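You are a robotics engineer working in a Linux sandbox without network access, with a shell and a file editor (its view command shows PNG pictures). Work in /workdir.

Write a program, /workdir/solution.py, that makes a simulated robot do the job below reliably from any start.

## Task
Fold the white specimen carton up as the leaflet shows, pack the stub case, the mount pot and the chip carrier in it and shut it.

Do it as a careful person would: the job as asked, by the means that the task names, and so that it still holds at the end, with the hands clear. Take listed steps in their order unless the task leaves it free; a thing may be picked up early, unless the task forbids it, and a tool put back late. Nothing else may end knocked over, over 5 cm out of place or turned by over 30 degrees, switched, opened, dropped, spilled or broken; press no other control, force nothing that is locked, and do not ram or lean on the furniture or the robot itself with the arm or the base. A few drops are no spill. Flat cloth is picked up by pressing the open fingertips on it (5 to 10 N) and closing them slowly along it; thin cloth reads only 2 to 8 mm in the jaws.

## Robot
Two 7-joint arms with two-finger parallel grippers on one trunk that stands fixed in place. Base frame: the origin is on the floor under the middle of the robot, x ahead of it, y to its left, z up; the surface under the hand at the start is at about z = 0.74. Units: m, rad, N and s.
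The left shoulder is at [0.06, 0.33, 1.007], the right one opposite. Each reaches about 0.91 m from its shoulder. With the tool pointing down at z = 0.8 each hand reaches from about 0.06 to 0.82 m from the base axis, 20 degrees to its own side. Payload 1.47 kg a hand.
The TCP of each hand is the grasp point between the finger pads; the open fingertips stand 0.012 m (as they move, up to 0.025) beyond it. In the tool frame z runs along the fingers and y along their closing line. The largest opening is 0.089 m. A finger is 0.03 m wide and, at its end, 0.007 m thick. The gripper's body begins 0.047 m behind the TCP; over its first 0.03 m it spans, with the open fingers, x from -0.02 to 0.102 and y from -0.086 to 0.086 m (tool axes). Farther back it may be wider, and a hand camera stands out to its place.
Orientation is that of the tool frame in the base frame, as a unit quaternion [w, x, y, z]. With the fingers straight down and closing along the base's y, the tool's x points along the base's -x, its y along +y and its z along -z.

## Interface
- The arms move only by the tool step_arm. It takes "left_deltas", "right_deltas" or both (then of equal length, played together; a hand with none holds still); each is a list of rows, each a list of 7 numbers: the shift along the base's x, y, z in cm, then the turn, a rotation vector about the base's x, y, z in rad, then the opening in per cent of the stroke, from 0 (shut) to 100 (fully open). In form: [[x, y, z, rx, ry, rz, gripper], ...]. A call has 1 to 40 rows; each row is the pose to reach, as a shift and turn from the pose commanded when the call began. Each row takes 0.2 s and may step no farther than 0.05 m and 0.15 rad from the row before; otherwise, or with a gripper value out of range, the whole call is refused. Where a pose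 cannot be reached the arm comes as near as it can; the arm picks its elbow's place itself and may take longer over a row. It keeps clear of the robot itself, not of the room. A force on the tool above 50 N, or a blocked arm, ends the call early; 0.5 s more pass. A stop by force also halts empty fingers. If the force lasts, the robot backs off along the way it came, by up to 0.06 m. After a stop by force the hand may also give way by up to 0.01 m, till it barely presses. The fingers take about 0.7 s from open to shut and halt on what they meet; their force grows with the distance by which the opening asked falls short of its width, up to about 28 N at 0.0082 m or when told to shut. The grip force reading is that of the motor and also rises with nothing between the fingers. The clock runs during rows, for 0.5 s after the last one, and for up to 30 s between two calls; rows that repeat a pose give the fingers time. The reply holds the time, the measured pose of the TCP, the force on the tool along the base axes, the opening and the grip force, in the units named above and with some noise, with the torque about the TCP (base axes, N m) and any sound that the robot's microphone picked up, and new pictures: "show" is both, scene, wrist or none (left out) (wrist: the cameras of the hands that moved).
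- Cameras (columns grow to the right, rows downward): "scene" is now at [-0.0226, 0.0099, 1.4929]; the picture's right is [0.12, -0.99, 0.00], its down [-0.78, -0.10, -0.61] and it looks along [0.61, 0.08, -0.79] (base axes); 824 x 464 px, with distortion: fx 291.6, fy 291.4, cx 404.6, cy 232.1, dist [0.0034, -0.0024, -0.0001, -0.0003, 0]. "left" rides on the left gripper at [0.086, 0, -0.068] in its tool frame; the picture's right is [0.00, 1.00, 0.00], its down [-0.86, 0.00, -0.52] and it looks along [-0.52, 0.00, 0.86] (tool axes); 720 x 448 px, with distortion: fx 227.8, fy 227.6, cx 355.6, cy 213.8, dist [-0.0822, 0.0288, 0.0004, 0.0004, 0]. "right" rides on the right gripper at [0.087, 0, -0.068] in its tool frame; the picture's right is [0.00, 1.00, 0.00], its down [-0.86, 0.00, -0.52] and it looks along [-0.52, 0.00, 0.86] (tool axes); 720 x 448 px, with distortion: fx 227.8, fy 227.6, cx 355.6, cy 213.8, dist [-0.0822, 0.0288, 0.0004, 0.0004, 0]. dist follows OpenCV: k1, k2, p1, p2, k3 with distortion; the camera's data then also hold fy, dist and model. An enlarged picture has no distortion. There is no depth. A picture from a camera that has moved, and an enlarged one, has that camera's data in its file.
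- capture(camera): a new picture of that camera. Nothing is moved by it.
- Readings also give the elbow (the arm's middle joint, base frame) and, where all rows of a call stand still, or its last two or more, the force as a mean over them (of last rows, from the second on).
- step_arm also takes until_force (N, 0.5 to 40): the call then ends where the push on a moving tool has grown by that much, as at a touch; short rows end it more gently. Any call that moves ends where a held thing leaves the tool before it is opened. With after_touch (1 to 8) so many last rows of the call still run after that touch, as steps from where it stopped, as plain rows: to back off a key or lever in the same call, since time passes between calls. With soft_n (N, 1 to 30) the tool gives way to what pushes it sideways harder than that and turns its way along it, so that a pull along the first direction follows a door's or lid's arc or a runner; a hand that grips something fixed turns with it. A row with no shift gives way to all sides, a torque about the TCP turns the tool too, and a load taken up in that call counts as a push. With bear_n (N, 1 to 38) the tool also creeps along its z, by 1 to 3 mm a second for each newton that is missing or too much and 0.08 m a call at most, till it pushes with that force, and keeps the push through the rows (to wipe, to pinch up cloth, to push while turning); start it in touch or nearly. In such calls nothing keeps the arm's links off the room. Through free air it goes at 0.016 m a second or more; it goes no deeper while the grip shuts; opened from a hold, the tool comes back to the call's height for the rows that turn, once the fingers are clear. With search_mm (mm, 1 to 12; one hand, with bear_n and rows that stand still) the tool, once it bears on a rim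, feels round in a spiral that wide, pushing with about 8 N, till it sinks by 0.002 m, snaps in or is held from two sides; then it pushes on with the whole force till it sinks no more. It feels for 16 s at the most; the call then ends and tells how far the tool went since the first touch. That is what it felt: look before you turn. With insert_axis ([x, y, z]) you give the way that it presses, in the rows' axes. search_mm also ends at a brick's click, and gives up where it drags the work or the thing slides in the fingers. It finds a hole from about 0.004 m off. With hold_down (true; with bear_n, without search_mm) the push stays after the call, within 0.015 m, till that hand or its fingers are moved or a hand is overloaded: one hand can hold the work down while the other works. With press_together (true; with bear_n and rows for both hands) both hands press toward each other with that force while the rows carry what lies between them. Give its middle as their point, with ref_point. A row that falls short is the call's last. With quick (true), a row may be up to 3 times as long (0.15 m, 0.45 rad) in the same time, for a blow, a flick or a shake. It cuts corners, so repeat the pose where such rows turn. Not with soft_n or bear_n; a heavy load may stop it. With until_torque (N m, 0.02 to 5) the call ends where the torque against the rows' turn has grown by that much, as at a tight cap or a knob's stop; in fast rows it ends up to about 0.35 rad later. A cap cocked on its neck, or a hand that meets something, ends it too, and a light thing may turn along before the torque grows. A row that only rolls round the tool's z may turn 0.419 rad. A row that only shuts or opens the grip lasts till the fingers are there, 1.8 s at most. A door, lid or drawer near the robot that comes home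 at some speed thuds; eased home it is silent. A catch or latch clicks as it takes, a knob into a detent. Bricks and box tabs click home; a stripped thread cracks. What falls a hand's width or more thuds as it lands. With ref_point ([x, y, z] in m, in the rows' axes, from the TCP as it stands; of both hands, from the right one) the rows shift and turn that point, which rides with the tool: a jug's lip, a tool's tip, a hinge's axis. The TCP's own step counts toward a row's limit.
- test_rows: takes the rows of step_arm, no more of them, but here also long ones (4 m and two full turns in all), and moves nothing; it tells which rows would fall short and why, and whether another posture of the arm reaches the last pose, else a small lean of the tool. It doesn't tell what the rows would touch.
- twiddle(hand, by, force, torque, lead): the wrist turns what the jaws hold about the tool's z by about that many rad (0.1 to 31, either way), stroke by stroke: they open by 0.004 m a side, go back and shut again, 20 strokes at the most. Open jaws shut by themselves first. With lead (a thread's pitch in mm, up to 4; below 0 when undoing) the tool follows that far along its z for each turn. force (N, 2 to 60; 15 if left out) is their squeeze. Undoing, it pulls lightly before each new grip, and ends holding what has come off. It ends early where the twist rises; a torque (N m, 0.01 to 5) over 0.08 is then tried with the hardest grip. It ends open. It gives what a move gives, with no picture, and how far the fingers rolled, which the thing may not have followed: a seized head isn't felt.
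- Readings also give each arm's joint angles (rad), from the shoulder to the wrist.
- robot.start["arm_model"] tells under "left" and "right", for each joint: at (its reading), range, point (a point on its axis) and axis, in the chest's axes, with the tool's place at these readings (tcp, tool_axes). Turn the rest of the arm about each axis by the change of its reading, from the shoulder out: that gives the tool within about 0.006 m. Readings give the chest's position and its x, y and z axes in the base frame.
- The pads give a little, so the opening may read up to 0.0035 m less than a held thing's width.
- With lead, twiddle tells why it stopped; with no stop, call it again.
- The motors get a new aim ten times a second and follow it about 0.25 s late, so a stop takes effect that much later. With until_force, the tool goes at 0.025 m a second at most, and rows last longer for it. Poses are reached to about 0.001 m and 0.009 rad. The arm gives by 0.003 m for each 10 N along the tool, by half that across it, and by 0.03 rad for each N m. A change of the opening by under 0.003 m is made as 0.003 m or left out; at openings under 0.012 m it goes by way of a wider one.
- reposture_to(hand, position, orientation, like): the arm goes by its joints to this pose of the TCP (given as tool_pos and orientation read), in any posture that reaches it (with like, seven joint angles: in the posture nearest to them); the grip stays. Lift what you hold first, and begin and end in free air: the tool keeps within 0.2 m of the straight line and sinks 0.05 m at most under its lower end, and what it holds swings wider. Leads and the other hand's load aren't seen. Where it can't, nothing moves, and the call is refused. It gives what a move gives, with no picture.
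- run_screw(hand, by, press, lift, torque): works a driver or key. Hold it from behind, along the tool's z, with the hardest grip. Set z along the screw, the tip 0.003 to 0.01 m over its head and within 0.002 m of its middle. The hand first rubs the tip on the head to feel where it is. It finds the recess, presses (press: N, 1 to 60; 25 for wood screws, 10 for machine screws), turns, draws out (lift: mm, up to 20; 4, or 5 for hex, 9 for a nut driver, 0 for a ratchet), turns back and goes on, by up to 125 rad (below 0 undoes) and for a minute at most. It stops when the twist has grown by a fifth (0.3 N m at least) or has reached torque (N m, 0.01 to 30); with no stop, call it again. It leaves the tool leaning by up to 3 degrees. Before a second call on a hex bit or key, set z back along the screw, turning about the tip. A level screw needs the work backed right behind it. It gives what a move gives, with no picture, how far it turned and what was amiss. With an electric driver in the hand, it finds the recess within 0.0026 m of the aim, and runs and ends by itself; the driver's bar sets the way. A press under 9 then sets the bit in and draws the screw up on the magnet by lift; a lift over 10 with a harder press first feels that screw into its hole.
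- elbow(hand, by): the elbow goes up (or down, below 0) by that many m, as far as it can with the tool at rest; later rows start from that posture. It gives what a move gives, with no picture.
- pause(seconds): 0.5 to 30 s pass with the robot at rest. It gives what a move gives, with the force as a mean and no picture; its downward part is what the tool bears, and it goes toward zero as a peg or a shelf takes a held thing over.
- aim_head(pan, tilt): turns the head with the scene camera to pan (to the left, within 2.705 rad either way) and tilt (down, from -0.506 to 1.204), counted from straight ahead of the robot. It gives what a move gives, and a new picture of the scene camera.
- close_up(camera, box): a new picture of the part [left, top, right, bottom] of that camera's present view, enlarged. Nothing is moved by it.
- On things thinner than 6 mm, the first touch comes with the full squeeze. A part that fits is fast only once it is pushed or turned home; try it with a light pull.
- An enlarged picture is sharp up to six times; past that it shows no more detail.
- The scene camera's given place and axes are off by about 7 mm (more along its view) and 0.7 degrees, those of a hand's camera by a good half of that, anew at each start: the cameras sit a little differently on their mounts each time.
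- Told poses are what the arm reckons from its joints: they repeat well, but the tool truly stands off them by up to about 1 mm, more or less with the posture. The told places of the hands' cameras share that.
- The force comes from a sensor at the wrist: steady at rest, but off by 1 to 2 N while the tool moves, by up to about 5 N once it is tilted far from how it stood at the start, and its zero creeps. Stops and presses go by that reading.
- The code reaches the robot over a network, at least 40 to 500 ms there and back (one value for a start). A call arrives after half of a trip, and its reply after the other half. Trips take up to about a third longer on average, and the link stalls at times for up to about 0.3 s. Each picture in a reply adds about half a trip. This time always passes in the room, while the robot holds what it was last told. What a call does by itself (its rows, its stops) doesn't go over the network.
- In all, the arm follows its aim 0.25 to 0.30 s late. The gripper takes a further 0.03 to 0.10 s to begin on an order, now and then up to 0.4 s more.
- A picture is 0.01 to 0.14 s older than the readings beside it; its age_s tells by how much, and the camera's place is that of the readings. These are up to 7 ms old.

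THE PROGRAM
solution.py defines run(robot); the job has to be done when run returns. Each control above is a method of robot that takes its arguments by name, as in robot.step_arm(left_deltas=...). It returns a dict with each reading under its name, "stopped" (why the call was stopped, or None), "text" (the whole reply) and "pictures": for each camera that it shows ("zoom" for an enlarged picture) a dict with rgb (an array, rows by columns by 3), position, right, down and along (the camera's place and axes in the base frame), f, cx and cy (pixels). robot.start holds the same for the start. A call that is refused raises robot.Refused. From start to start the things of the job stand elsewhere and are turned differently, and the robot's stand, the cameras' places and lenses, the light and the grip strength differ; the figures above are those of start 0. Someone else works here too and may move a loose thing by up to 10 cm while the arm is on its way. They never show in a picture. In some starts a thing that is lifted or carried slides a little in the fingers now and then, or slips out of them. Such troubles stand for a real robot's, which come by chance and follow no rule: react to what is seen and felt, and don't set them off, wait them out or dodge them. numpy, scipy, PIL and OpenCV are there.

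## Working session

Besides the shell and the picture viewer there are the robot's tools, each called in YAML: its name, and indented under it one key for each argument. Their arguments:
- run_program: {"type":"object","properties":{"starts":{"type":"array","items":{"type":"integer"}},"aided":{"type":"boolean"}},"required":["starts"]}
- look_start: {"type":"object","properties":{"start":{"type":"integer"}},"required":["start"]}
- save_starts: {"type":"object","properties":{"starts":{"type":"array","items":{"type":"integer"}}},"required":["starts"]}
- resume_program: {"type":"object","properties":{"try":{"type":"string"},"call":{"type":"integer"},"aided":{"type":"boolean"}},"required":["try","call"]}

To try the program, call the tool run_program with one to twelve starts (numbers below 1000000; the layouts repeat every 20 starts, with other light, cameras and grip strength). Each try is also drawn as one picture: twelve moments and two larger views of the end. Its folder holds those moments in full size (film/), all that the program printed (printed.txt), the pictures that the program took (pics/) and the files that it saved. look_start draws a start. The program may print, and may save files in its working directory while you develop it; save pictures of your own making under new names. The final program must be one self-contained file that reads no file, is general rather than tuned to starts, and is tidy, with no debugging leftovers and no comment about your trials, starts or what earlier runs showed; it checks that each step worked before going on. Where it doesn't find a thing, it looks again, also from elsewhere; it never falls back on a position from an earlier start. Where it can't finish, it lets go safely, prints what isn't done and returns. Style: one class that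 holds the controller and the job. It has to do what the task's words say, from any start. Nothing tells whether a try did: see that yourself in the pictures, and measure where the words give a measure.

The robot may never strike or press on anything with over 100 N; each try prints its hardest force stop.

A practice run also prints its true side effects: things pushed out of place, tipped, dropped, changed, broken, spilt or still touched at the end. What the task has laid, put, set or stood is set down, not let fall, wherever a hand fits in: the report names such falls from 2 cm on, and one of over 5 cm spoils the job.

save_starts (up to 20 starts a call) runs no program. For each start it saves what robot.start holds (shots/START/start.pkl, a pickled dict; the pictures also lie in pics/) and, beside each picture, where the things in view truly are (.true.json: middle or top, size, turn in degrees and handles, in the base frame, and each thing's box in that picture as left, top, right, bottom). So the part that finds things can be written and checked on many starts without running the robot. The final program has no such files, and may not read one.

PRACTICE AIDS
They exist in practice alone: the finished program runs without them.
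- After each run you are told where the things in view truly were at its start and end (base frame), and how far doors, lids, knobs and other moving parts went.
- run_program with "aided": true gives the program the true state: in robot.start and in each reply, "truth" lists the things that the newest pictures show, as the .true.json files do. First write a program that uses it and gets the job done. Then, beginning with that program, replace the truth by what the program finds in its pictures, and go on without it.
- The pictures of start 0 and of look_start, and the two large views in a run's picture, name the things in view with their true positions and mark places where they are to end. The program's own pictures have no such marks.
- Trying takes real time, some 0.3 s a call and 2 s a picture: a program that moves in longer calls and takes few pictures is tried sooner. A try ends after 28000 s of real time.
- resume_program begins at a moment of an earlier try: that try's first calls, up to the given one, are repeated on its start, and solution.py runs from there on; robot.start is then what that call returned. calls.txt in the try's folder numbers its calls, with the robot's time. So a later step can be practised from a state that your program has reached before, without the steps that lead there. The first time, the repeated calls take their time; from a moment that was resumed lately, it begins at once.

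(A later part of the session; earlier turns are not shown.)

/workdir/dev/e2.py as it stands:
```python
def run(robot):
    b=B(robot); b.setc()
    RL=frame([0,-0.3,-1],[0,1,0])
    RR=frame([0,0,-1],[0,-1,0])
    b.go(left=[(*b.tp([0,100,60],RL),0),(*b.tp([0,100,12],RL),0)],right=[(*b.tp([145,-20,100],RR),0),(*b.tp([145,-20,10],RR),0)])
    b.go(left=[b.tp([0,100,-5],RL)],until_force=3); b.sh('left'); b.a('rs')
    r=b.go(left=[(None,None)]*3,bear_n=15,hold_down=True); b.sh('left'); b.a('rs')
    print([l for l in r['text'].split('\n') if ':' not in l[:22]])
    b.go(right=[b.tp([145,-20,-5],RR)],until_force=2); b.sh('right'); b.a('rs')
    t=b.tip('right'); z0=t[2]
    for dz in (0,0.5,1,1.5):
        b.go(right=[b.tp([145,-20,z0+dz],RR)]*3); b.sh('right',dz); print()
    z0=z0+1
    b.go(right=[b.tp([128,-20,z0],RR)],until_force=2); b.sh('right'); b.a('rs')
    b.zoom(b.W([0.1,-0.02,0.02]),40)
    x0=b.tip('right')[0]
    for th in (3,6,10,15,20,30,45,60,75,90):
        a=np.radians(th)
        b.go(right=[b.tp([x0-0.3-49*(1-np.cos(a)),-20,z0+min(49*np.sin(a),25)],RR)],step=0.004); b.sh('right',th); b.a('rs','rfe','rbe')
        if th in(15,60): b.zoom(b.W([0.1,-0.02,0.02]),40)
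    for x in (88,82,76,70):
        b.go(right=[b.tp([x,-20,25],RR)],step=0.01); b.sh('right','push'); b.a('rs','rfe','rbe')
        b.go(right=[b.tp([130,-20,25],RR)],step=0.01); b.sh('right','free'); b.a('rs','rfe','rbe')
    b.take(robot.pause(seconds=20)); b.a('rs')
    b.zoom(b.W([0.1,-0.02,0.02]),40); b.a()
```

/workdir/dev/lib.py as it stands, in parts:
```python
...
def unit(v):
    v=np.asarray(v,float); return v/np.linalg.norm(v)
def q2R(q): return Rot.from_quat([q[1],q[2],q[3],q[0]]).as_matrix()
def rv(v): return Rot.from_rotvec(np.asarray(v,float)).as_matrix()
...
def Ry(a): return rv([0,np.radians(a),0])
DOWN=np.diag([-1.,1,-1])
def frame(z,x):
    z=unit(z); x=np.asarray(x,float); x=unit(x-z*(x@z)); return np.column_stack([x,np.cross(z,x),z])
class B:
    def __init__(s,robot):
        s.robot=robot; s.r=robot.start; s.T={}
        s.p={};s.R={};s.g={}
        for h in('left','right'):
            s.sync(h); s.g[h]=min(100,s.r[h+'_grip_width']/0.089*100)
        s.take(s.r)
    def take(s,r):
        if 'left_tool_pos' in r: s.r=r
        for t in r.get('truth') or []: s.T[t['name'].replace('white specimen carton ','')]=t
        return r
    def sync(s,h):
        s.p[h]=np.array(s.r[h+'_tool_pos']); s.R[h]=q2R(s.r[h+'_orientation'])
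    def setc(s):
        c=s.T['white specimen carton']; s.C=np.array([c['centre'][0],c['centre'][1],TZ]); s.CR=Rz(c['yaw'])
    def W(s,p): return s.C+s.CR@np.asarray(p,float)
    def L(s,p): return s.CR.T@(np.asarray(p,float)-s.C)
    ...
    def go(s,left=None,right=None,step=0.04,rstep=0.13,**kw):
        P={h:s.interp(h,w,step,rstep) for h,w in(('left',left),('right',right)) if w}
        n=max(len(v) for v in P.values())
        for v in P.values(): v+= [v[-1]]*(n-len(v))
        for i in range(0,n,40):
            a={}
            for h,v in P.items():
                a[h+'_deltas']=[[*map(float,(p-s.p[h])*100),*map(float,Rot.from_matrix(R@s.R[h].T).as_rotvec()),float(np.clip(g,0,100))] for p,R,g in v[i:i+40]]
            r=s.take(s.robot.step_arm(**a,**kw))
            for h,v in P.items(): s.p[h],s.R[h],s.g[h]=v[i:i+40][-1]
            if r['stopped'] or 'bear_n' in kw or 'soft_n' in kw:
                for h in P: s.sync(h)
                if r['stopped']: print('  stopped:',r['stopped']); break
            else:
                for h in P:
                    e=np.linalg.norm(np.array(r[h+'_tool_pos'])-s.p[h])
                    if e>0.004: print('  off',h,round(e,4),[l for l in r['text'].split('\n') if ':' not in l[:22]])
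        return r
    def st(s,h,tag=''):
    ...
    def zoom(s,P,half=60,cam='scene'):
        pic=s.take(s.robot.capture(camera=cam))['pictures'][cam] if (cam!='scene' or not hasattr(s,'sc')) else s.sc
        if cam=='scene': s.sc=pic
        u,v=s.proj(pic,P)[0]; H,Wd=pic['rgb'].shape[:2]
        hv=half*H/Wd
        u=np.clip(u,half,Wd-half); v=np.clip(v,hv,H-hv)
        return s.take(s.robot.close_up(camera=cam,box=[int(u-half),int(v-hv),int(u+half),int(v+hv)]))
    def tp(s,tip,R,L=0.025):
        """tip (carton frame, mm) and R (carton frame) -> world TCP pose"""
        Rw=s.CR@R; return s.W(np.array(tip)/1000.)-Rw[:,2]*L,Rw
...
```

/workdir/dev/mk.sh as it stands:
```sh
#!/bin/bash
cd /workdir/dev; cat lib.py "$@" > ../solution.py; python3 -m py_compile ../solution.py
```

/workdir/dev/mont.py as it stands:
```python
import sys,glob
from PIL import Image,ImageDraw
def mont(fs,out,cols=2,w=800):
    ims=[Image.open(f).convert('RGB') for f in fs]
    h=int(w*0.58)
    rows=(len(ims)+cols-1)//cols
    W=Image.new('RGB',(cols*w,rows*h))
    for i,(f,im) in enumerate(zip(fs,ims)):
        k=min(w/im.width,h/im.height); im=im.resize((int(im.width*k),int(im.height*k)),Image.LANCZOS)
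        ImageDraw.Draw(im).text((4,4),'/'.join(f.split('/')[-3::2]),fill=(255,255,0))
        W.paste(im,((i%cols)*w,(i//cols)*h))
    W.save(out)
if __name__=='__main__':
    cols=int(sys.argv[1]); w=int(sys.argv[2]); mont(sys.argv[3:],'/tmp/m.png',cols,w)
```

run_program:
  starts: [0]
  aided: true

```text
start 0: the program ran to its end; ended at 73 s after 33 calls; force stops 0; side effects: none; picture: runs/005_start0/film.png
truly, at the start (base frame, m): white specimen carton middle [0.503, -0.01, 0.741], turned 0.0 degrees; stub case middle [0.767, 0.145, 0.75], turned -102.0 degrees; white specimen carton inside top [0.503, -0.008, 0.743], turned 0.0 degrees; mount pot middle [0.737, -0.027, 0.75], turned -111.0 degrees; chip carrier middle [0.727, -0.148, 0.749], turned 54.0 degrees; white specimen carton inner wall middle [0.503, -0.17, 0.741], turned to 0.0 degrees (shut 90.0, open 0.0); white specimen carton wall top middle [0.503, -0.143, 0.741], turned to 0.0 degrees (shut 90.0, open 0.0); white specimen carton front wall middle [0.503, -0.116, 0.741], turned to -0.0 degrees (shut 90.0, open 0.0); white specimen carton left front ear middle [0.398, -0.117, 0.741], turned to -0.0 degrees (shut 90.0, open 0.0); white specimen carton right front ear middle [0.609, -0.117, 0.741], turned to -0.0 degrees (shut 90.0, open 0.0); white specimen carton left side middle [0.397, -0.01, 0.741], turned to -0.0 degrees (shut 90.0, open 0.0); white specimen carton right side middle [0.609, -0.01, 0.741], turned to -0.0 degrees (shut 90.0, open 0.0); white specimen carton left lid wing middle [0.407, 0.199, 0.741], turned to 0.0 degrees (shut 90.0, open 0.0); white specimen carton lid middle [0.503, 0.196, 0.741], turned to 0.0 degrees (shut 90.0, open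 0.0); white specimen carton left back ear middle [0.398, 0.095, 0.741], turned to 0.0 degrees (shut 90.0, open 0.0); white specimen carton lid flap middle [0.503, 0.292, 0.741], turned to -0.0 degrees (shut 90.0, open 0.0)
truly, at the end (base frame, m): white specimen carton middle [0.503, -0.01, 0.741], turned 0.0 degrees; stub case middle [0.767, 0.145, 0.75], turned -102.0 degrees; white specimen carton inside top [0.503, -0.008, 0.743], turned 0.0 degrees; mount pot middle [0.737, -0.027, 0.75], turned -111.0 degrees; chip carrier middle [0.727, -0.148, 0.749], turned 54.0 degrees; white specimen carton right front ear middle [0.609, -0.117, 0.741], turned to -0.0 degrees (shut 90.0, open 0.0); white specimen carton back wall middle [0.503, 0.096, 0.741], turned to 0.0 degrees (shut 90.0, open 0.0); white specimen carton front wall middle [0.503, -0.116, 0.741], turned to -0.0 degrees (shut 90.0, open 0.0); white specimen carton right side middle [0.609, -0.01, 0.741], turned to -0.0 degrees (shut 90.0, open 0.0); white specimen carton wall top middle [0.503, -0.143, 0.741], turned to 0.0 degrees (shut 90.0, open 0.0); white specimen carton lid middle [0.503, 0.196, 0.741], turned to 0.0 degrees (shut 90.0, open 0.0); white specimen carton left back ear middle [0.398, 0.095, 0.741], turned to 0.0 degrees (shut 90.0, open 0.0); white specimen carton inner wall middle [0.503, -0.17, 0.741], turned to 0.0 degrees (shut 90.0, open 0.0); white specimen carton left lid wing middle [0.407, 0.199, 0.741], turned to 0.0 degrees (shut 90.0, open 0.0); white specimen carton right back ear middle [0.608, 0.095, 0.741], turned to 0.0 degrees (shut 90.0, open 0.0); white specimen carton right lid wing middle [0.598, 0.199, 0.741], turned to 0.0 degrees (shut 90.0, open 0.0)
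truly, parts that move: white specimen carton inner wall turns from 90 (shut) to 0 (open) degrees: 0 at the start, 0 to 0 on the way, 0 at the end; white specimen carton wall top turns from 90 (shut) to 0 (open) degrees: 0 at the start, 0 to 0 on the way, 0 at the end; white specimen carton front wall turns from 90 (shut) to 0 (open) degrees: -0 at the start, -0 to -0 on the way, -0 at the end; white specimen carton left front ear turns from 90 (shut) to 0 (open) degrees: -0 at the start, -0 to -0 on the way, -0 at the end; white specimen carton right front ear turns from 90 (shut) to 0 (open) degrees: -0 at the start, -0 to -0 on the way, -0 at the end; white specimen carton left side turns from 90 (shut) to 0 (open) degrees: -0 at the start, -0 to -0 on the way, -0 at the end; white specimen carton right side turns from 90 (shut) to 0 (open) degrees: -0 at the start, -0 to -0 on the way, -0 at the end; white specimen carton left lid wing turns from 90 (shut) to 0 (open) degrees: 0 at the start, 0 to 0 on the way, 0 at the end
922 ['left_still pressing with: 15', "right joints allow a turn about the tool's z of: [6.283, -0.175]"]
60 r t29.4 tip [-14.7 -76.1 197.9] F [ 0.   0.1 -0.2] w 0.0 | [0. 0. 1.] 0.0 0 rs=-0 rfe=-0 rbe=0
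  off right 0.0927 ['left_still pressing with: 15', "right joints allow a turn about the tool's z of: [6.283, -0.175]"]
75 r t31.4 tip [-26.9 -76.7 197.8] F [ 0.1 -0.3 -0.3] w 0.0 | [0. 0. 1.] 0.0 0 rs=-0 rfe=-0 rbe=0
  off right 0.0925 ['left_still pressing with: 15', "right joints allow a turn about the tool's z of: [6.283, -0.175]"]
90 r t33.2 tip [-39.8 -75.9 198.1] F [0. 0. 0.] w 0.0 | [0. 0. 1.] 0.0 0 rs=-0 rfe=-0 rbe=0
  off right 0.0931 ['left_still pressing with: 15', "right joints allow a turn about the tool's z of: [5.934, 0.0]"]
push r t37.1 tip [ 28.9 -76.9  69.1] F [ 0.  -0.3  0.1] w 0.0 | [0. 0. 1.] 0.0 0 rs=-0 rfe=-0 rbe=0
  off right 0.0926 ['left_still pressing with: 15', "right joints allow a turn about the tool's z of: [6.109, 0.0]"]
free r t39.0 tip [ 70.6 -76.2  68.5] F [-0.3 -0.2 -0.2] w 0.0 | [0. 0. 1.] 0.0 0 rs=-0 rfe=-0 rbe=0
  off right 0.0931 ['left_still pressing with: 15', "right joints allow a turn about the tool's z of: [5.934, 0.0]"]
push r t40.9 tip [ 22.2 -76.7  68.4] F [-0.3 -0.8  0. ] w 0.0 | [0. 0. 1.] 0.0 0 rs=-0 rfe=-0 rbe=0
  off right 0.093 ['left_still pressing with: 15', "right joints allow a turn about the tool's z of: [6.109, 0.0]"]
free r t42.7 tip [ 70.7 -76.8  68.9] F [-0.3 -0.3  0.1] w 0.0 | [0. 0. 1.] 0.0 0 rs=-0 rfe=-0 rbe=0
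  off right 0.093 ['left_still pressing with: 15', "right joints allow a turn about the tool's z of: [5.934, -0.175]"]
push r t44.9 tip [ 16.2 -76.2  68.8] F [ 0.2 -0.2 -0.2] w 0.0 | [0. 0. 1.] 0.0 0 rs=-0 rfe=-0 rbe=0
  off right 0.0929 ['left_still pressing with: 15', "right joints allow a turn about the tool's z of: [6.109, 0.0]"]
free r t47.1 tip [ 70.6 -76.5  68.8] F [-0.2 -0.3 -0.1] w 0.0 | [0. 0. 1.] 0.0 0 rs=-0 rfe=-0 rbe=0
  off right 0.0932 ['left_still pressing with: 15', "right joints allow a turn about the tool's z of: [5.934, -0.175]"]
push r t49.2 tip [ 10.3 -76.4  69. ] F [-0.2 -0.3 -0.5] w 0.0 | [0. 0. 1.] 0.0 0 rs=-0 rfe=-0 rbe=0
  off right 0.0932 ['left_still pressing with: 15', "right joints allow a turn about the tool's z of: [6.109, 0.0]"]
free r t51.3 tip [ 70.5 -76.7  69.1] F [ 0.2 -0.2 -0.4] w 0.0 | [0. 0. 1.] 0.0 0 rs=-0 rfe=-0 rbe=0
| [0. 0. 1.] 0.0 0 rs=-0
| [0. 0. 1.] 0.0 0 iw=0 wt=0 fw=-0 lfe=-0 rfe=-0 ls=-0 rs=-0 llw=0 lid=0 lbe=0 lf=-0 bw=0 rbe=0 rlw=0
```

```bash
cd /workdir; head -c 2500 runs/005_start0/printed.txt; cat runs/005_start0/calls.txt | head -8 | cut -c1-250
```

```text
  off left 0.1342 ['right hand out of reach, approached as far as the arm can: row 9 (row 9: joint 7 at its end (1 is at the shoulder); short by 0.009 m and 0.052 rad)', "left joints allow a turn about the tool's z of: [0.0, -6.283]", "right joints allow a turn about the tool's z of: [6.109, 0.0]"]
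  off right 0.156 ['right hand out of reach, approached as far as the arm can: row 9 (row 9: joint 7 at its end (1 is at the shoulder); short by 0.009 m and 0.052 rad)', "left joints allow a turn about the tool's z of: [0.0, -6.283]", "right joints allow a turn about the tool's z of: [6.109, 0.0]"]
  off left 0.1341 ["left joints allow a turn about the tool's z of: [0.0, -6.283]"]
 l t4.2 tip [-26.6 136.2 121.2] F [ 0.1  0.2 -0.6] w 0.0 | [0. 0. 1.] 0.0 0 rs=-0
 l t5.7 tip [-26.1 133.1 103.7] F [ 0.1  0.1 -0.3] w 0.0 | [0. 0. 1.] 0.0 0 rs=-0
['left_still pressing with: 15', "left joints allow a turn about the tool's z of: [0.0, -6.283]"]
  off right 0.1564 ['left_still pressing with: 15', "right joints allow a turn about the tool's z of: [6.109, 0.0]"]
 r t7.2 tip [ 85.4 -75.7 128.4] F [ 0.1 -0.1 -0.1] w 0.0 | [0. 0. 1.] 0.0 0 rs=-0
  off right 0.0931 ['left_still pressing with: 15', 'right hand out of reach, approached as far as the arm can: row 2 (row 2: joint 7 at its end (1 is at the shoulder); short by 0.023 m and 0.0 rad)', "right joints allow a turn about the tool's z of: [6.109, 0.0]"]
0 r t8.5 tip [ 85.4 -76.1 172.6] F [ 0.   0.  -0.1] w 0.0 
  off right 0.0928 ['left_still pressing with: 15', "right joints allow a turn about the tool's z of: [6.109, 0.0]"]
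0.5 r t10.0 tip [ 85.4 -76.3 172.3] F [0. 0. 0.] w 0.0 
  off right 0.0931 ['left_still pressing with: 15', "right joints allow a turn about the tool's z of: [6.109, 0.0]"]
1 r t11.5 tip [ 85.4 -76.3 173.5] F [-0.2  0.2 -0.2] w 0.0 
  off right 0.0928 ['left_still pressing with: 15', "right joints allow a turn about the tool's z of: [6.109, 0.0]"]
1.5 r t13.0 tip [ 85.4 -76.3 173.4] F [-0.2  0.  -0.1] w 0.0 
  off right 0.0926 ['left_still pressing with: 15', "right joints allow a turn about the tool's z of: [6.109, 0.0]"]
 r t14.6 tip [ 68.9 -76.4 173. ] F [-0.1 -0.2 -0.2] w 0.0 | [0. 0. 1.] 0.0 0 rs=-0
  off right 0.0933 ['left_still pressing with: 15', "right joints allow a turn about the tool's z of: [6.283, -0.175]"]
3 r t19.6 tip [  9.1 -77.1 175.6] F [0.  0.1 0. ] w 0.0 | [0. 0. 1.] 0.0 0 rs=-0 rfe=-0 rbe=0
  off right 0.0927 ['left_still pressing with: 15', "right joints allow a turn about th1 2.6 s step_arm
2 4.2 s step_arm
3 5.7 s step_arm
4 7.2 s step_arm
5 8.5 s step_arm
6 10.0 s step_arm
7 11.5 s step_arm
8 13.0 s step_arm
```

View /workdir/runs/005_start0/film/05_33s.png

```text
The path /workdir/runs/005_start0/film/05_33s.png does not exist. Please provide a valid path.
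```

```bash
cd /workdir/dev; cat > kin.py <<'EOF'
class Kin:
    def __init__(s,m,chest):
        s.at=np.array(m['at']); s.rng=np.array(m['range']); s.pt=np.array(m['point'])+chest
        s.ax=np.array([unit(a) for a in m['axis']]); s.tcp=np.array(m['tcp'])+chest
        s.R0=Rot.from_matrix(np.array(m['tool_axes']).T).as_matrix()
        s.K=[np.array([[0,-a[2],a[1]],[a[2],0,-a[0]],[-a[1],a[0],0]]) for a in s.ax]; s.K2=[k@k for k in s.K]
    def fk(s,q):
        R=np.eye(3); t=np.zeros(3); P=np.zeros((7,3)); A=np.zeros((7,3)); d=q-s.at
        for i in range(7):
            P[i]=R@s.pt[i]+t; A[i]=R@s.ax[i]
            Ri=np.eye(3)+np.sin(d[i])*s.K[i]+(1-np.cos(d[i]))*s.K2[i]
            t=R@(s.pt[i]-Ri@s.pt[i])+t; R=R@Ri
        p=R@s.tcp+t
        return p,R@s.R0,np.vstack([np.cross(A,p-P).T,A.T]),P
    def ik(s,p,R,q,n=30,ref=None):
        q=np.array(q,float); lo,hi=s.rng.T
        for k in range(n):
            p0,R0,J,P=s.fk(q)
            e=np.r_[p-p0,0.3*Rot.from_matrix(R@R0.T).as_rotvec()]; J=J*np.array([1,1,1,.3,.3,.3])[:,None]
            err=np.linalg.norm(e)
            if err<2e-4 and k>1: break
            Jp=J.T@np.linalg.inv(J@J.T+1e-4*np.eye(6))
            g=np.clip(lo+0.4-q,0,None)-np.clip(q-hi+0.4,0,None)
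            if ref is not None: g=g+0.3*(ref-q)
            dq=Jp@e+(np.eye(7)-Jp@J)@g*0.3
            q=np.clip(q+dq*min(1,0.3/(np.abs(dq).max()+1e-9)),lo+0.03,hi-0.03)
        return q,err
    def margin(s,q): return np.minimum(q-s.rng[:,0],s.rng[:,1]-q)
EOF
python3 - <<'EOF'
import re
s=open('lib.py').read()
k=open('kin.py').read()
s=s.replace("class B:\n",k+"class B:\n")
s=s.replace("        s.take(s.r)\n","        s.take(s.r)\n        s.kin={h:Kin(s.r['arm_model'][h],np.array(s.r['chest position'])) for h in('left','right')}\n",1)
s=s.replace("print('  off',h,round(e,4),[l for l in r['text'].split('\\n') if ':' not in l[:22]])","print('  off',h,round(e,4),s.extra(r)); s.sync(h)\n                if 'out of reach' in r['text']: raise RuntimeError('reach '+str(s.extra(r)))")
s+='''    def extra(s,r):
        return [l for l in r['text'].split('\\n') if ':' not in l[:22] and 'joints allow' not in l and 'still pressing' not in l or 'sound' in l or 'hear' in l]
    def q(s,h): return np.array(s.r[h+'_joint angles'])
    def swing(s,h,p,R,g=None):
        """waypoints to (p,R) turning about z whichever way the wrist allows"""
        p0,R0=s.p[h],s.R[h]; best=None
        def split(R):
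            z=R[:,2]; ax=np.cross([0,0,-1],z); n=np.linalg.norm(ax)
            tilt=ax/n*np.arctan2(n,-z[2]) if n>1e-9 else np.zeros(3)
            x=rv(-tilt)@R[:,0]; return tilt,np.arctan2(x[1],x[0])
        t0,a0=split(R0); t1,a1=split(R); d=(a1-a0+np.pi)%(2*np.pi)-np.pi
        for dd in (d,d-np.sign(d)*2*np.pi):
            n=int(max(2,np.ceil(max(abs(dd)/0.125,np.linalg.norm(t1-t0)/0.1,np.linalg.norm(p-p0)/0.04,np.hypot(dd,np.linalg.norm(t1-t0))/0.125))))
            way=[];q=s.q(h);bad=0
            for u in np.arange(1,n+1)/n:
                a=a0+dd*u; Ru=rv(t0+(t1-t0)*u)@frame([0,0,-1],[np.cos(a),np.sin(a),0])
                way.append((p0+(p-p0)*u,Ru,g)); q,e=s.kin[h].ik(way[-1][0],Ru,q,6); bad=max(bad,e)
            sc=100*max(0,bad-0.002)+max(0,0.5-s.kin[h].margin(q)[6])*10+abs(dd)*0.1
            if best is None or sc<best[0]: best=(sc,way)
        return best[1]
'''
open('lib.py','w').write(s)
EOF
cat > /tmp/t.py <<'EOF'
exec(open('/workdir/dev/lib.py').read())
st=pickle.load(open('/workdir/shots/0/start.pkl','rb'))
class Rb: start=st
b=B(Rb)
p,R,J,P=b.kin['right'].fk(np.array([2.953, -1.129, -2.056, 1.176, -0.579, 1.731, -2.353])); print(p,R,P)
p,R,J,P=b.kin['left'].fk(np.array([0.028, 0.258, -0.223, 2.377, 1.435, 1.712, -2.642])); print(p,R,P)
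for h in('left','right'):
  for pos in([0.5,0,0.77],[0.35,0,0.77],[0.7,-0.2,0.77]):
    q,e=b.kin[h].ik(np.array(pos),DOWN,b.q(h),60); print(h,pos,q,e)
EOF
python3 /tmp/t.py
sed -i 's/b.go(left=\[(\*b.tp(\[0,100,60\],RL),0),(\*b.tp(\[0,100,12\],RL),0)\],right=.*/b.go(left=b.swing("left",*b.tp([0,130,100],RL),0)+[b.tp([0,130,12],RL)],right=b.swing("right",*b.tp([145,-20,100],RR),0)+[b.tp([145,-20,10],RR)])/; s/\[0,100,-5\]/[0,130,-5]/; s/RL=frame.*/RL=frame([0,-0.3,-1],[-1,0,0])/' e2.py
sed -i 's/\[145,/[150,/g; s/\[128,-20,z0\]/[132,-20,z0]/' e2.py
./mk.sh e2.py
```

```text
[ 0.5412 -0.0795  0.8373] [[-0.8563 -0.0039 -0.5165]
 [-0.002   1.     -0.0042]
 [ 0.5165 -0.0026 -0.8563]] [[ 0.0598 -0.3301  1.007 ]
 [ 0.0598 -0.3301  1.007 ]
 [ 0.3199 -0.3798  1.1323]
 [ 0.339  -0.3361  1.1102]
 [ 0.6231 -0.1324  1.0763]
 [ 0.6231 -0.1324  1.0763]
 [ 0.6187 -0.0789  0.9655]]
[0.4496 0.1496 0.9508] [[ 0.0017 -1.      0.0011]
 [ 0.0015 -0.0011 -1.    ]
 [ 1.      0.0017  0.0014]] [[0.0598 0.3299 1.007 ]
 [0.0598 0.3299 1.007 ]
 [0.1346 0.3278 1.2903]
 [0.1844 0.338  1.2772]
 [0.413  0.3966 1.0172]
 [0.413  0.3966 1.0172]
 [0.4495 0.2994 0.9507]]
left [0.5, 0, 0.77] [ 1.005   0.5813 -0.3911  1.8996  0.3222  0.7223 -2.7141] 1.0621207577813347e-05
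left [0.35, 0, 0.77] [ 1.1565  0.275  -0.2956  2.3604  0.1587  0.523  -2.4081] 0.00014547097247906253
left [0.7, -0.2, 0.77] [ 0.6915  1.5148 -0.0299  0.1647  0.032   1.3918 -2.4511] 0.0928135343839676
right [0.5, 0, 0.77] [ 2.9272 -0.8782 -2.134   1.8452 -0.9124  0.9659 -1.931 ] 0.0001171289879414309
right [0.35, 0, 0.77] [ 2.8855 -0.5788 -2.0556  2.3053 -0.8214  0.7221 -1.7099] 0.0001254404659463922
right [0.7, -0.2, 0.77] [ 2.7612 -1.1244 -2.1904  1.2956 -0.9211  1.1737 -2.5069] 2.5878239602143493e-05
```

run_program:
  starts: [0]
  aided: true

```text
start 0: the program ran to its end; ended at 76 s after 34 calls; force stops 0; side effects: post box lid is still touched; picture: runs/006_start0/film.png
truly, at the start (base frame, m): white specimen carton middle [0.503, -0.01, 0.741], turned 0.0 degrees; stub case middle [0.767, 0.145, 0.75], turned -102.0 degrees; white specimen carton inside top [0.503, -0.008, 0.743], turned 0.0 degrees; mount pot middle [0.737, -0.027, 0.75], turned -111.0 degrees; chip carrier middle [0.727, -0.148, 0.749], turned 54.0 degrees; white specimen carton inner wall middle [0.503, -0.17, 0.741], turned to 0.0 degrees (shut 90.0, open 0.0); white specimen carton wall top middle [0.503, -0.143, 0.741], turned to 0.0 degrees (shut 90.0, open 0.0); white specimen carton front wall middle [0.503, -0.116, 0.741], turned to -0.0 degrees (shut 90.0, open 0.0); white specimen carton left front ear middle [0.398, -0.117, 0.741], turned to -0.0 degrees (shut 90.0, open 0.0); white specimen carton right front ear middle [0.609, -0.117, 0.741], turned to -0.0 degrees (shut 90.0, open 0.0); white specimen carton left side middle [0.397, -0.01, 0.741], turned to -0.0 degrees (shut 90.0, open 0.0); white specimen carton right side middle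 [0.609, -0.01, 0.741], turned to -0.0 degrees (shut 90.0, open 0.0); white specimen carton left lid wing middle [0.407, 0.199, 0.741], turned to 0.0 degrees (shut 90.0, open 0.0); white specimen carton lid middle [0.503, 0.196, 0.741], turned to 0.0 degrees (shut 90.0, open 0.0); white specimen carton left back ear middle [0.398, 0.095, 0.741], turned to 0.0 degrees (shut 90.0, open 0.0); white specimen carton lid flap middle [0.503, 0.292, 0.741], turned to -0.0 degrees (shut 90.0, open 0.0)
truly, at the end (base frame, m): white specimen carton middle [0.505, -0.012, 0.742], turned 0.0 degrees; stub case middle [0.767, 0.145, 0.75], turned -102.0 degrees; white specimen carton inside top [0.505, -0.011, 0.743], turned 0.0 degrees; mount pot middle [0.737, -0.027, 0.75], turned -111.0 degrees; chip carrier middle [0.727, -0.148, 0.749], turned 54.0 degrees; white specimen carton back wall middle [0.505, 0.093, 0.741], turned to -0.0 degrees (shut 90.0, open 0.0); white specimen carton right side middle [0.611, -0.013, 0.742], turned to -0.0 degrees (shut 90.0, open 0.0); white specimen carton lid middle [0.505, 0.194, 0.741], turned to 0.0 degrees (shut 90.0, open 0.0); white specimen carton right front ear middle [0.61, -0.12, 0.742], turned to 0.0 degrees (shut 90.0, open 0.0); white specimen carton left back ear middle [0.4, 0.093, 0.742], turned to 0.0 degrees (shut 90.0, open 0.0); white specimen carton right back ear middle [0.611, 0.093, 0.742], turned to 0.0 degrees (shut 90.0, open 0.0); white specimen carton left lid wing middle [0.41, 0.197, 0.742], turned to 0.1 degrees (shut 90.0, open 0.0); white specimen carton right lid wing middle [0.601, 0.197, 0.742], turned to 0.0 degrees (shut 90.0, open 0.0); white specimen carton front wall middle [0.505, -0.118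, 0.742], turned to -0.0 degrees (shut 90.0, open 0.0); white specimen carton lid flap middle [0.506, 0.29, 0.742], turned to -0.0 degrees (shut 90.0, open 0.0); white specimen carton left side middle [0.399, -0.012, 0.741], turned to 0.0 degrees (shut 90.0, open 0.0)
truly, parts that move: white specimen carton inner wall turns from 90 (shut) to 0 (open) degrees: 0 at the start, 0 to 0 on the way, 0 at the end; white specimen carton wall top turns from 90 (shut) to 0 (open) degrees: 0 at the start, 0 to 0 on the way, -0 at the end; white specimen carton front wall turns from 90 (shut) to 0 (open) degrees: -0 at the start, -0 to -0 on the way, -0 at the end; white specimen carton left front ear turns from 90 (shut) to 0 (open) degrees: -0 at the start, -0 to -0 on the way, -0 at the end; white specimen carton right front ear turns from 90 (shut) to 0 (open) degrees: -0 at the start, -0 to -0 on the way, 0 at the end; white specimen carton left side turns from 90 (shut) to 0 (open) degrees: -0 at the start, -0 to -0 on the way, 0 at the end; white specimen carton right side turns from 90 (shut) to 0 (open) degrees: -0 at the start, -0 to -0 on the way, -0 at the end; white specimen carton left lid wing turns from 90 (shut) to 0 (open) degrees: 0 at the start, 0 to 0.1 on the way, 0.1 at the end
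 [-0.2 -0.4  0.4] w 0.0 | [ 2. -2.  2.] 0.0 0 rs=0
0 r t16.9 tip [150.  -19.6   0.5] F [-0.3 -0.2  0.1] w 0.0 
0.5 r t18.4 tip [150.  -19.7   0.6] F [-0.3 -0.3  0.1] w 0.0 
1 r t19.9 tip [150.  -19.6   0.6] F [-0.4 -0.3  0.1] w 0.0 
1.5 r t21.4 tip [150.6 -19.7   1.9] F [-0.1 -0.2  0.1] w 0.0 
  stopped: stopped in row 1 (right hand): the force on the tool changed by as much as was asked; the commanded pose now lies on the row's line, as far along as the tool got
 r t23.2 tip [137.4 -19.8   1.7] F [0.  0.  1.3] w 0.0 | [ 2. -2.  2.] 0.0 0 rs=-0
3 r t25.3 tip [136.9 -20.4   3. ] F [-0.2 -0.2 -0.1] w 0.0 | [ 2. -2.  2.] 0.0 0 rs=-0 rfe=0 rbe=0
6 r t26.4 tip [137.5 -20.2   6.2] F [-0.2 -0.1 -0.2] w 0.0 | [ 2. -2.  2.] 0.0 0 rs=-0 rfe=0 rbe=0
10 r t27.5 tip [136.6 -20.2   9.5] F [ 0.  -0.3  0. ] w 0.0 | [ 2. -2.  2.] 0.0 0 rs=-0 rfe=0 rbe=0
15 r t28.8 tip [135.8 -20.2  13.5] F [-0.3 -0.3 -0.2] w 0.0 | [ 2. -2.  2.] 0.0 0 rs=-0 rfe=0 rbe=0
20 r t30.6 tip [134.1 -20.1  17.2] F [-0.1  0.1 -0.4] w 0.0 | [ 2. -2.  2.] 0.0 0 rs=-0 rfe=0 rbe=0
30 r t32.1 tip [130.7 -20.7  25.3] F [ 0.  -0.2 -0.4] w 0.0 | [ 2. -2.  2.] 0.0 0 rs=-0 rfe=0 rbe=0
45 r t33.5 tip [122.7 -19.8  26.5] F [-0.1 -0.2 -0.3] w 0.0 | [ 2. -2.  2.] 0.0 0 rs=-0 rfe=0 rbe=0
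60 r t35.0 tip [112.6 -20.3  26. ] F [ 0.  -0.2  0. ] w 0.0 | [ 2. -2.  2.] 0.0 0 rs=-0 rfe=0 rbe=0
75 r t37.0 tip [101.6 -20.3  26.4] F [ 0.  -0.4 -0.1] w 0.0 | [ 2. -2.  2.] 0.0 0 rs=-0 rfe=0 rbe=0
90 r t38.8 tip [ 88.9 -20.   26.3] F [ 0.  -0.3  0. ] w 0.0 | [ 2. -2.  2.] 0.0 0 rs=-0 rfe=0 rbe=0
push r t39.9 tip [ 89.  -20.7  24.4] F [-0.4 -0.2  0.1] w 0.0 | [ 2. -2.  2.] 0.0 0 rs=-0 rfe=0 rbe=0
free r t41.7 tip [130.1 -20.8  24.6] F [ 0.1 -0.2 -0.1] w 0.0 | [ 2. -2.  2.] 0.0 0 rs=-0 rfe=0 rbe=0
push r t43.6 tip [ 83.1 -20.3  25. ] F [-0.2 -0.4  0. ] w 0.0 | [ 2. -2.  2.] 0.0 0 rs=-0 rfe=0 rbe=0
free r t45.6 tip [130.4 -20.4  24.4] F [-0.2 -0.4 -0.2] w 0.0 | [ 2. -2.  2.] 0.0 0 rs=-0 rfe=0 rbe=0
push r t47.6 tip [ 76.6 -20.6  24.8] F [ 0.4 -0.3 -0.1] w 0.0 | [ 2. -2.  2.] 0.0 0 rs=-0 rfe=0 rbe=0
free r t49.7 tip [130.6 -20.6  24.5] F [ 0.5 -0.3  0.3] w 0.0 | [ 2. -2.  2.] 0.0 0 rs=-0 rfe=0 rbe=0
push r t52.0 tip [ 70.3 -20.3  24.6] F [-0.2 -0.3 -0.2] w 0.0 | [ 2. -2.  2.] 0.0 0 rs=-0 rfe=0 rbe=0
free r t54.1 tip [130.1 -20.5  24. ] F [-0.3 -0.2 -0.2] w 0.0 | [ 2. -2.  2.] 0.0 0 rs=-0 rfe=0 rbe=0
| [ 2. -2.  2.] 0.0 0 rs=-0
| [ 2. -2.  2.] 0.0 0 iw=0 wt=-0 fw=-0 lfe=-0 rfe=0 ls=0 rs=-0 llw=0.1 lid=0 lbe=0 lf=-0 bw=-0 rbe=0 rlw=0
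```

```bash
cd /workdir; head -c 1200 runs/006_start0/printed.txt; python3 dev/mont.py 2 600 runs/006_start0/pics/*zoom.png
```

```text
  stopped: stopped in row 1 (left hand): the force on the tool changed by as much as was asked; the commanded pose now lies on the row's line, as far along as the tool got
 l t12.2 tip [  0.1 131.1   3.4] F [0.1 0.2 1.2] w 0.0 | [1. 0. 2.] 0.0 0 rs=0
 l t13.7 tip [  1.6 129.2   2.5] F [-3.4  4.5 14.6] w 0.0 | [ 2. -2.  2.] 0.0 0 rs=0
['left_still pressing with: 15', "left joints allow a turn about the tool's z of: [0.873, -6.283]"]
  stopped: stopped in row 1 (right hand): the force on the tool changed by as much as was asked; the commanded pose now lies on the row's line, as far along as the tool got
 r t15.4 tip [149.1 -20.    0.3] F [-0.2 -0.4  0.4] w 0.0 | [ 2. -2.  2.] 0.0 0 rs=0
0 r t16.9 tip [150.  -19.6   0.5] F [-0.3 -0.2  0.1] w 0.0 
0.5 r t18.4 tip [150.  -19.7   0.6] F [-0.3 -0.3  0.1] w 0.0 
1 r t19.9 tip [150.  -19.6   0.6] F [-0.4 -0.3  0.1] w 0.0 
1.5 r t21.4 tip [150.6 -19.7   1.9] F [-0.1 -0.2  0.1] w 0.0 
  stopped: stopped in row 1 (right hand): the force on the tool changed by as much as was asked; the commanded pose now lies on the row's line, as far along as the tool got
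 r t23.2 tip [137.4 -19.8   1.7] F [0.  0.  1.3] w 0.0 | [ 2. -2.  2.] 0.0 0 rs=-0
3 r t2
```

View /tmp/m.png

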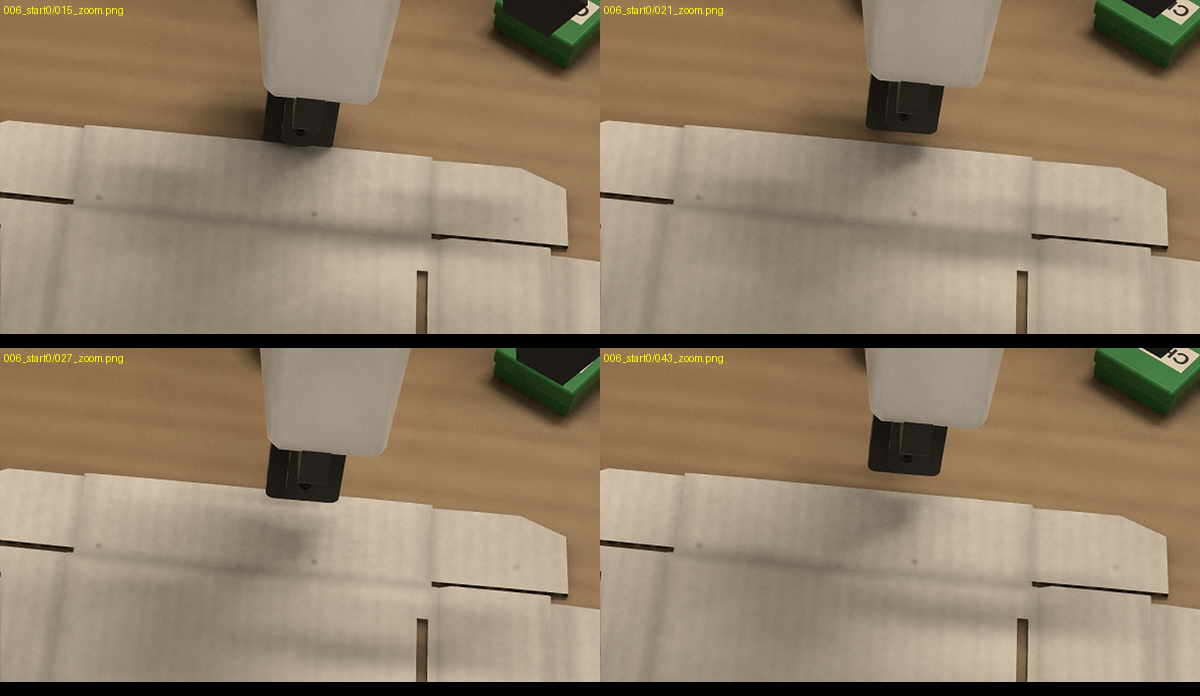

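```bash
cd /workdir/dev; sed -i "s/print('  stopped:',r\['stopped'\]); break/print('  stopped:',r['stopped'][:75]) if 'changed by as much' not in r['stopped'] else 0; break/" lib.py
cat > e3.py <<'EOF'
def run(robot):
    b=B(robot); b.setc()
    RL=frame([0,0,-1],[-1,0,0])
    RR=frame([0,0,-1],[0,-1,0])
    b.go(left=b.swing("left",*b.tp([0,150,100],RL),0)+[b.tp([0,150,10],RL)],right=b.swing("right",*b.tp([150,-40,100],RR),0))
    b.go(left=[b.tp([0,150,-5],RL)],until_force=3)
    b.go(left=[b.tp([0,150,-3],RL)]*3); b.sh('left'); b.a('rs')
    def trial(name,R,g,off,L,dz,F):
        # off: tool-frame offset of the contact point
        def P(p): 
            p0,Rw=b.tp(p,R,L); return p0-Rw@np.array(off)/1000,Rw,g
        def tip():
            Rw=q2R(b.r['right_orientation']); return b.L(np.array(b.r['right_tool_pos'])+Rw[:,2]*L+Rw@np.array(off)/1000)*1000
        def sh(t): print('  ',t,tip().round(1),np.array(b.r['right_ft_force']),end=' '); b.a('rs')
        print(name)
        b.go(right=b.swing('right',*P([140,-40,40]))+[P([140,-40,8])])
        b.go(right=[P([140,-40,-5])],until_force=2); sh('table'); z0=tip()[2]+dz
        b.go(right=[P([140,-40,z0])]*2); sh('z')
        b.go(right=[P([122,-40,z0])],until_force=F); sh('edge'); x0=tip()[0]
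        for zz,dx in((2,0.7),(5,1.2),(10,2.2),(15,3.7)):
            b.go(right=[P([x0-dx,-40,z0+zz])],step=0.002); sh(zz)
        b.go(right=[P([140,-40,z0+15])]); sh('free')
        if b.T['right side']['now']>1:
            b.go(right=[P([140,-40,40]),P([115,-40,40]),P([115,-40,3]),P([115,-40,30])]); sh('flat')
    trial('closed flat',RR,0,[0,0,0],0.025,0,4) if 0 else None
    trial('closed flat',RR,0,[0,6,0] if RR[0,1]<0 else [0,-6,0],0.025,-0.3,4)
    s=1 if RR[0,1]>0 else -1
    trial('open pad',RR,100,[0,s*44.5,0],0.012,-0.3,4)
    R2=Ry(10)@RR
    trial('open pad lean',R2,100,[0,s*44.5,0],0.012,-0.3,4)
    R3=frame([0,0,-1],[1,0,0])
    trial('narrow',R3,0,[-15,0,0],0.025,-0.3,4)
    b.go(left=[b.tp([0,150,50],RL)])
EOF
./mk.sh e3.py
```

```text
(no output)
```

run_program:
  starts: [0]
  aided: true

```text
start 0: the program ran to its end; ended at 67 s after 40 calls; force stops 0; side effects: none; picture: runs/007_start0/film.png
truly, at the start (base frame, m): white specimen carton middle [0.503, -0.01, 0.741], turned 0.0 degrees; stub case middle [0.767, 0.145, 0.75], turned -102.0 degrees; white specimen carton inside top [0.503, -0.008, 0.743], turned 0.0 degrees; mount pot middle [0.737, -0.027, 0.75], turned -111.0 degrees; chip carrier middle [0.727, -0.148, 0.749], turned 54.0 degrees; white specimen carton inner wall middle [0.503, -0.17, 0.741], turned to 0.0 degrees (shut 90.0, open 0.0); white specimen carton wall top middle [0.503, -0.143, 0.741], turned to 0.0 degrees (shut 90.0, open 0.0); white specimen carton front wall middle [0.503, -0.116, 0.741], turned to -0.0 degrees (shut 90.0, open 0.0); white specimen carton left front ear middle [0.398, -0.117, 0.741], turned to -0.0 degrees (shut 90.0, open 0.0); white specimen carton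 right front ear middle [0.609, -0.117, 0.741], turned to -0.0 degrees (shut 90.0, open 0.0); white specimen carton left side middle [0.397, -0.01, 0.741], turned to -0.0 degrees (shut 90.0, open 0.0); white specimen carton right side middle [0.609, -0.01, 0.741], turned to -0.0 degrees (shut 90.0, open 0.0); white specimen carton left lid wing middle [0.407, 0.199, 0.741], turned to 0.0 degrees (shut 90.0, open 0.0); white specimen carton lid middle [0.503, 0.196, 0.741], turned to 0.0 degrees (shut 90.0, open 0.0); white specimen carton left back ear middle [0.398, 0.095, 0.741], turned to 0.0 degrees (shut 90.0, open 0.0); white specimen carton lid flap middle [0.503, 0.292, 0.741], turned to -0.0 degrees (shut 90.0, open 0.0)
truly, at the end (base frame, m): white specimen carton middle [0.495, -0.009, 0.742], turned -1.0 degrees; stub case middle [0.767, 0.145, 0.75], turned -102.0 degrees; white specimen carton inside top [0.495, -0.007, 0.743], turned -1.0 degrees; mount pot middle [0.737, -0.027, 0.75], turned -111.0 degrees; chip carrier middle [0.727, -0.148, 0.749], turned 54.0 degrees; white specimen carton right side middle [0.601, -0.011, 0.742], turned to 0.0 degrees (shut 90.0, open 0.0); white specimen carton back wall middle [0.498, 0.097, 0.742], turned to -0.0 degrees (shut 90.0, open 0.0); white specimen carton lid middle [0.5, 0.198, 0.741], turned to 0.0 degrees (shut 90.0, open 0.0); white specimen carton right front ear middle [0.599, -0.118, 0.742], turned to 0.0 degrees (shut 90.0, open 0.0); white specimen carton right lid wing middle [0.595, 0.199, 0.742], turned to 0.0 degrees (shut 90.0, open 0.0); white specimen carton right back ear middle [0.603, 0.094, 0.742], turned to 0.0 degrees (shut 90.0, open 0.0); white specimen carton left lid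 wing middle [0.404, 0.203, 0.742], turned to 0.0 degrees (shut 90.0, open 0.0); white specimen carton left back ear middle [0.392, 0.099, 0.742], turned to 0.0 degrees (shut 90.0, open 0.0); white specimen carton lid flap middle [0.502, 0.294, 0.741], turned to -0.0 degrees (shut 90.0, open 0.0); white specimen carton front wall middle [0.493, -0.114, 0.742], turned to 0.0 degrees (shut 90.0, open 0.0); white specimen carton wall top middle [0.493, -0.142, 0.742], turned to -0.0 degrees (shut 90.0, open 0.0)
truly, parts that move: white specimen carton inner wall turns from 90 (shut) to 0 (open) degrees: 0 at the start, 0 to 0 on the way, -0 at the end; white specimen carton wall top turns from 90 (shut) to 0 (open) degrees: 0 at the start, 0 to 0 on the way, -0 at the end; white specimen carton front wall turns from 90 (shut) to 0 (open) degrees: -0 at the start, -0 to -0 on the way, 0 at the end; white specimen carton left front ear turns from 90 (shut) to 0 (open) degrees: -0 at the start, -0 to -0 on the way, -0 at the end; white specimen carton right front ear turns from 90 (shut) to 0 (open) degrees: -0 at the start, -0 to -0 on the way, 0 at the end; white specimen carton left side turns from 90 (shut) to 0 (open) degrees: -0 at the start, -0 to -0 on the way, 0 at the end; white specimen carton right side turns from 90 (shut) to 0 (open) degrees: -0 at the start, -0 to -0 on the way, 0 at the end; white specimen carton left lid wing turns from 90 (shut) to 0 (open) degrees: 0 at the start, 0 to 0 on the way, 0 at the end
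  off left 0.0052 []
 l t11.7 tip [  0.8 150.1   2.1] F [-2.9  2.2 10.3] w 0.0 | [ 1. -1.  2.] 0.0 0 rs=0
closed flat
   table [139.7 -39.8   0.3] [-0.5 -0.2  0.6] | [ 1. -1.  2.] 0.0 0 rs=0
   z [140.6 -39.6   0.2] [-0.9 -0.5  2.6] | [ 1. -1.  2.] 0.0 0 rs=0
   edge [136.4 -40.9   0.1] [ 0.1 -0.4  0.8] | [ 1. -1.  2.] 0.0 0 rs=0
   2 [135.7 -39.1   1.2] [-0.1 -0.1  0.1] | [ 1. -1.  2.] 0.0 0 rs=0
   5 [135.2 -39.7   5. ] [-0.1 -0.5  0.1] | [ 1. -1.  2.] 0.0 0 rs=0
   10 [134.  -39.1   9.4] [-0.1 -0.1  0. ] | [ 1. -1.  2.] 0.0 0 rs=0
   15 [132.6 -39.   14.7] [ 0.3 -0.4  0. ] | [ 1. -1.  2.] 0.0 0 rs=0
   free [139.  -39.5  14.5] [ 0.  -0.2  0.2] | [ 1. -1.  2.] 0.0 0 rs=0
open pad
   table [140.  -39.3   4. ] [ 0.1 -0.6  0.6] | [ 2. -1.  1.] 0.0 0 rs=0
   z [139.9 -40.    4.1] [ 0.  -0.6  1.5] | [ 2. -1.  1.] 0.0 0 rs=0
   edge [126.4 -39.8   4.2] [0.1 0.1 0.4] | [-3.  0.  1.] 0.0 0 rs=0
   2 [124.8 -40.4   5.2] [ 0.1 -0.2 -0.2] | [-3.  0.  2.] 0.0 0 rs=0
   5 [124.8 -40.6   8.3] [0.1 0.  0.4] | [-3.  0.  2.] 0.0 0 rs=0
   10 [124.2 -40.4  12.7] [-0.1 -0.2 -0.1] | [-3.  0.  2.] 0.0 0 rs=0
   15 [123.1 -40.7  18.2] [-0.3 -0.1 -0.2] | [-3.  0.  2.] 0.0 0 rs=0
   free [139.5 -40.3  18.1] [ 0.1 -0.4  0.1] | [-3.  0.  2.] 0.0 0 rs=0
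open pad lean
   table [139.7 -39.9   2.2] [-0.6 -0.1  0.9] | [-3.  0.  2.] 0.0 0 rs=0
   z [139.8 -39.8   2.2] [-0.8  0.   1.3] | [-3.  0.  2.] 0.0 0 rs=0
   edge [121.6 -40.5   2.1] [ 0.1 -0.2  0. ] | [-7.  1.  2.] -1.0 0 rs=-0
   2 [121.8 -40.6   3.7] [-0.1 -0.3 -0.3] | [-7.  1.  2.] -1.0 0 rs=-0
   5 [120.8 -40.7   7.3] [-0.2 -0.1 -0.4] | [-7.  1.  2.] -1.0 0 rs=-0
   10 [119.5 -40.8  12.1] [-0.1 -0.2 -0.3] | [-7.  1.  2.] -1.0 0 rs=-0
   15 [118.6 -40.5  17.1] [-0.1 -0.4 -0.3] | [-7.  1.  2.] -1.0 0 rs=-0
   free [140.  -40.9  16.5] [ 0.1 -0.2 -0.1] | [-7.  1.  2.] -1.0 0 rs=-0
narrow
   table [140.1 -40.5   0.4] [0.1 0.  0.3] | [-7.  1.  2.] -1.0 0 rs=-0
   z [140.1 -40.4   0.4] [-0.1  0.  -0.2] | [-7.  1.  2.] -1.0 0 rs=-0
   edge [122.4 -39.8   0.6] [ 0.  -0.3 -0.2] | [-7.  1.  2.] -1.0 0 rs=-0
   2 [122.5 -39.9   2.2] [ 0.  -0.1  0. ] | [-7.  1.  2.] -1.0 0 rs=-0
   5 [121.6 -40.1   5.4] [-0.1 -0.3 -0.1] | [-8.  1.  2.] -1.0 0 rs=0
   10 [120.4 -40.4   9.2] [ 0.1 -0.3 -0.2] | [-8.  1.  2.] -1.0 0 rs=0
   15 [119.2 -39.6  15.2] [-0.2 -0.3 -0.3] | [-8.  1.  2.] -1.0 0 rs=0
   free [139.6 -40.1  15.1] [ 0.1 -0.6  0.1] | [-8.  1.  2.] -1.0 0 rs=0
```

```bash
cd /workdir/dev; 
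cat > e3.py <<'EOF'
def run(robot):
    b=B(robot); b.setc()
    RL=frame([0,0,-1],[-1,0,0])
    RR=frame([0,0,-1],[0,-1,0])
    b.go(left=b.swing("left",*b.tp([-55,20,100],RL),0)+[b.tp([-55,20,10],RL)],right=b.swing("right",*b.tp([150,-20,100],RR),0))
    b.go(left=[b.tp([-55,20,-5],RL)],until_force=3)
    b.go(left=[b.tp([-55,20,-5],RL)]*3); b.sh('left'); b.a('rs')
    def trial(name,R,g,off,L,dz,pre):
        def P(p): 
            p0,Rw=b.tp(p,R,L); return p0-Rw@np.array(off)/1000,Rw,g
        def tip():
            Rw=q2R(b.r['right_orientation']); return b.L(np.array(b.r['right_tool_pos'])+Rw[:,2]*L+Rw@np.array(off)/1000)*1000
        def sh(t): print('  ',t,tip().round(1),np.array(b.r['right_ft_force']),end=' '); b.a('rs')
        print(name); Y=0
        b.go(right=b.swing('right',*P([138,Y,40]))+[P([138,Y,8])])
        b.go(right=[P([138,Y,-5])],until_force=2); sh('table'); z0=tip()[2]+dz
        b.go(right=[P([138,Y,z0]),P([120,Y,z0])],until_force=3); sh('edge'); x0=tip()[0]-pre
        b.go(right=[P([x0,Y,z0])]*2); sh('pre')
        for zz,dx in((2,0.2),(5,0.6),(10,1.5),(15,2.8)):
            b.go(right=[P([x0-dx,Y,z0+zz])],step=0.002); sh(zz)
        b.zoom(b.W([0.13,0,0.01]),30)
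        b.go(right=[P([140,Y,z0+15])]); sh('free')
        if b.T['right side']['now']>1:
            b.go(right=[P([140,Y,40]),P([115,Y,40]),P([115,Y,3]),P([115,Y,30])]); sh('flat')
    s=1 if RR[0,1]>0 else -1
    trial('closed flat',RR,0,[0,-6*s,0],0.025,0,1.2)
    trial('open pad lean5',Ry(5)@RR,100,[0,s*44.5,0],0.013,0,1.2)
    R3=frame([0,0,-1],[1,0,0])
    trial('narrow',R3,0,[-15,0,0],0.025,0,1.2)
    b.go(left=[b.tp([-55,20,50],RL)])
EOF
./mk.sh e3.py
```

```text
(no output)
```

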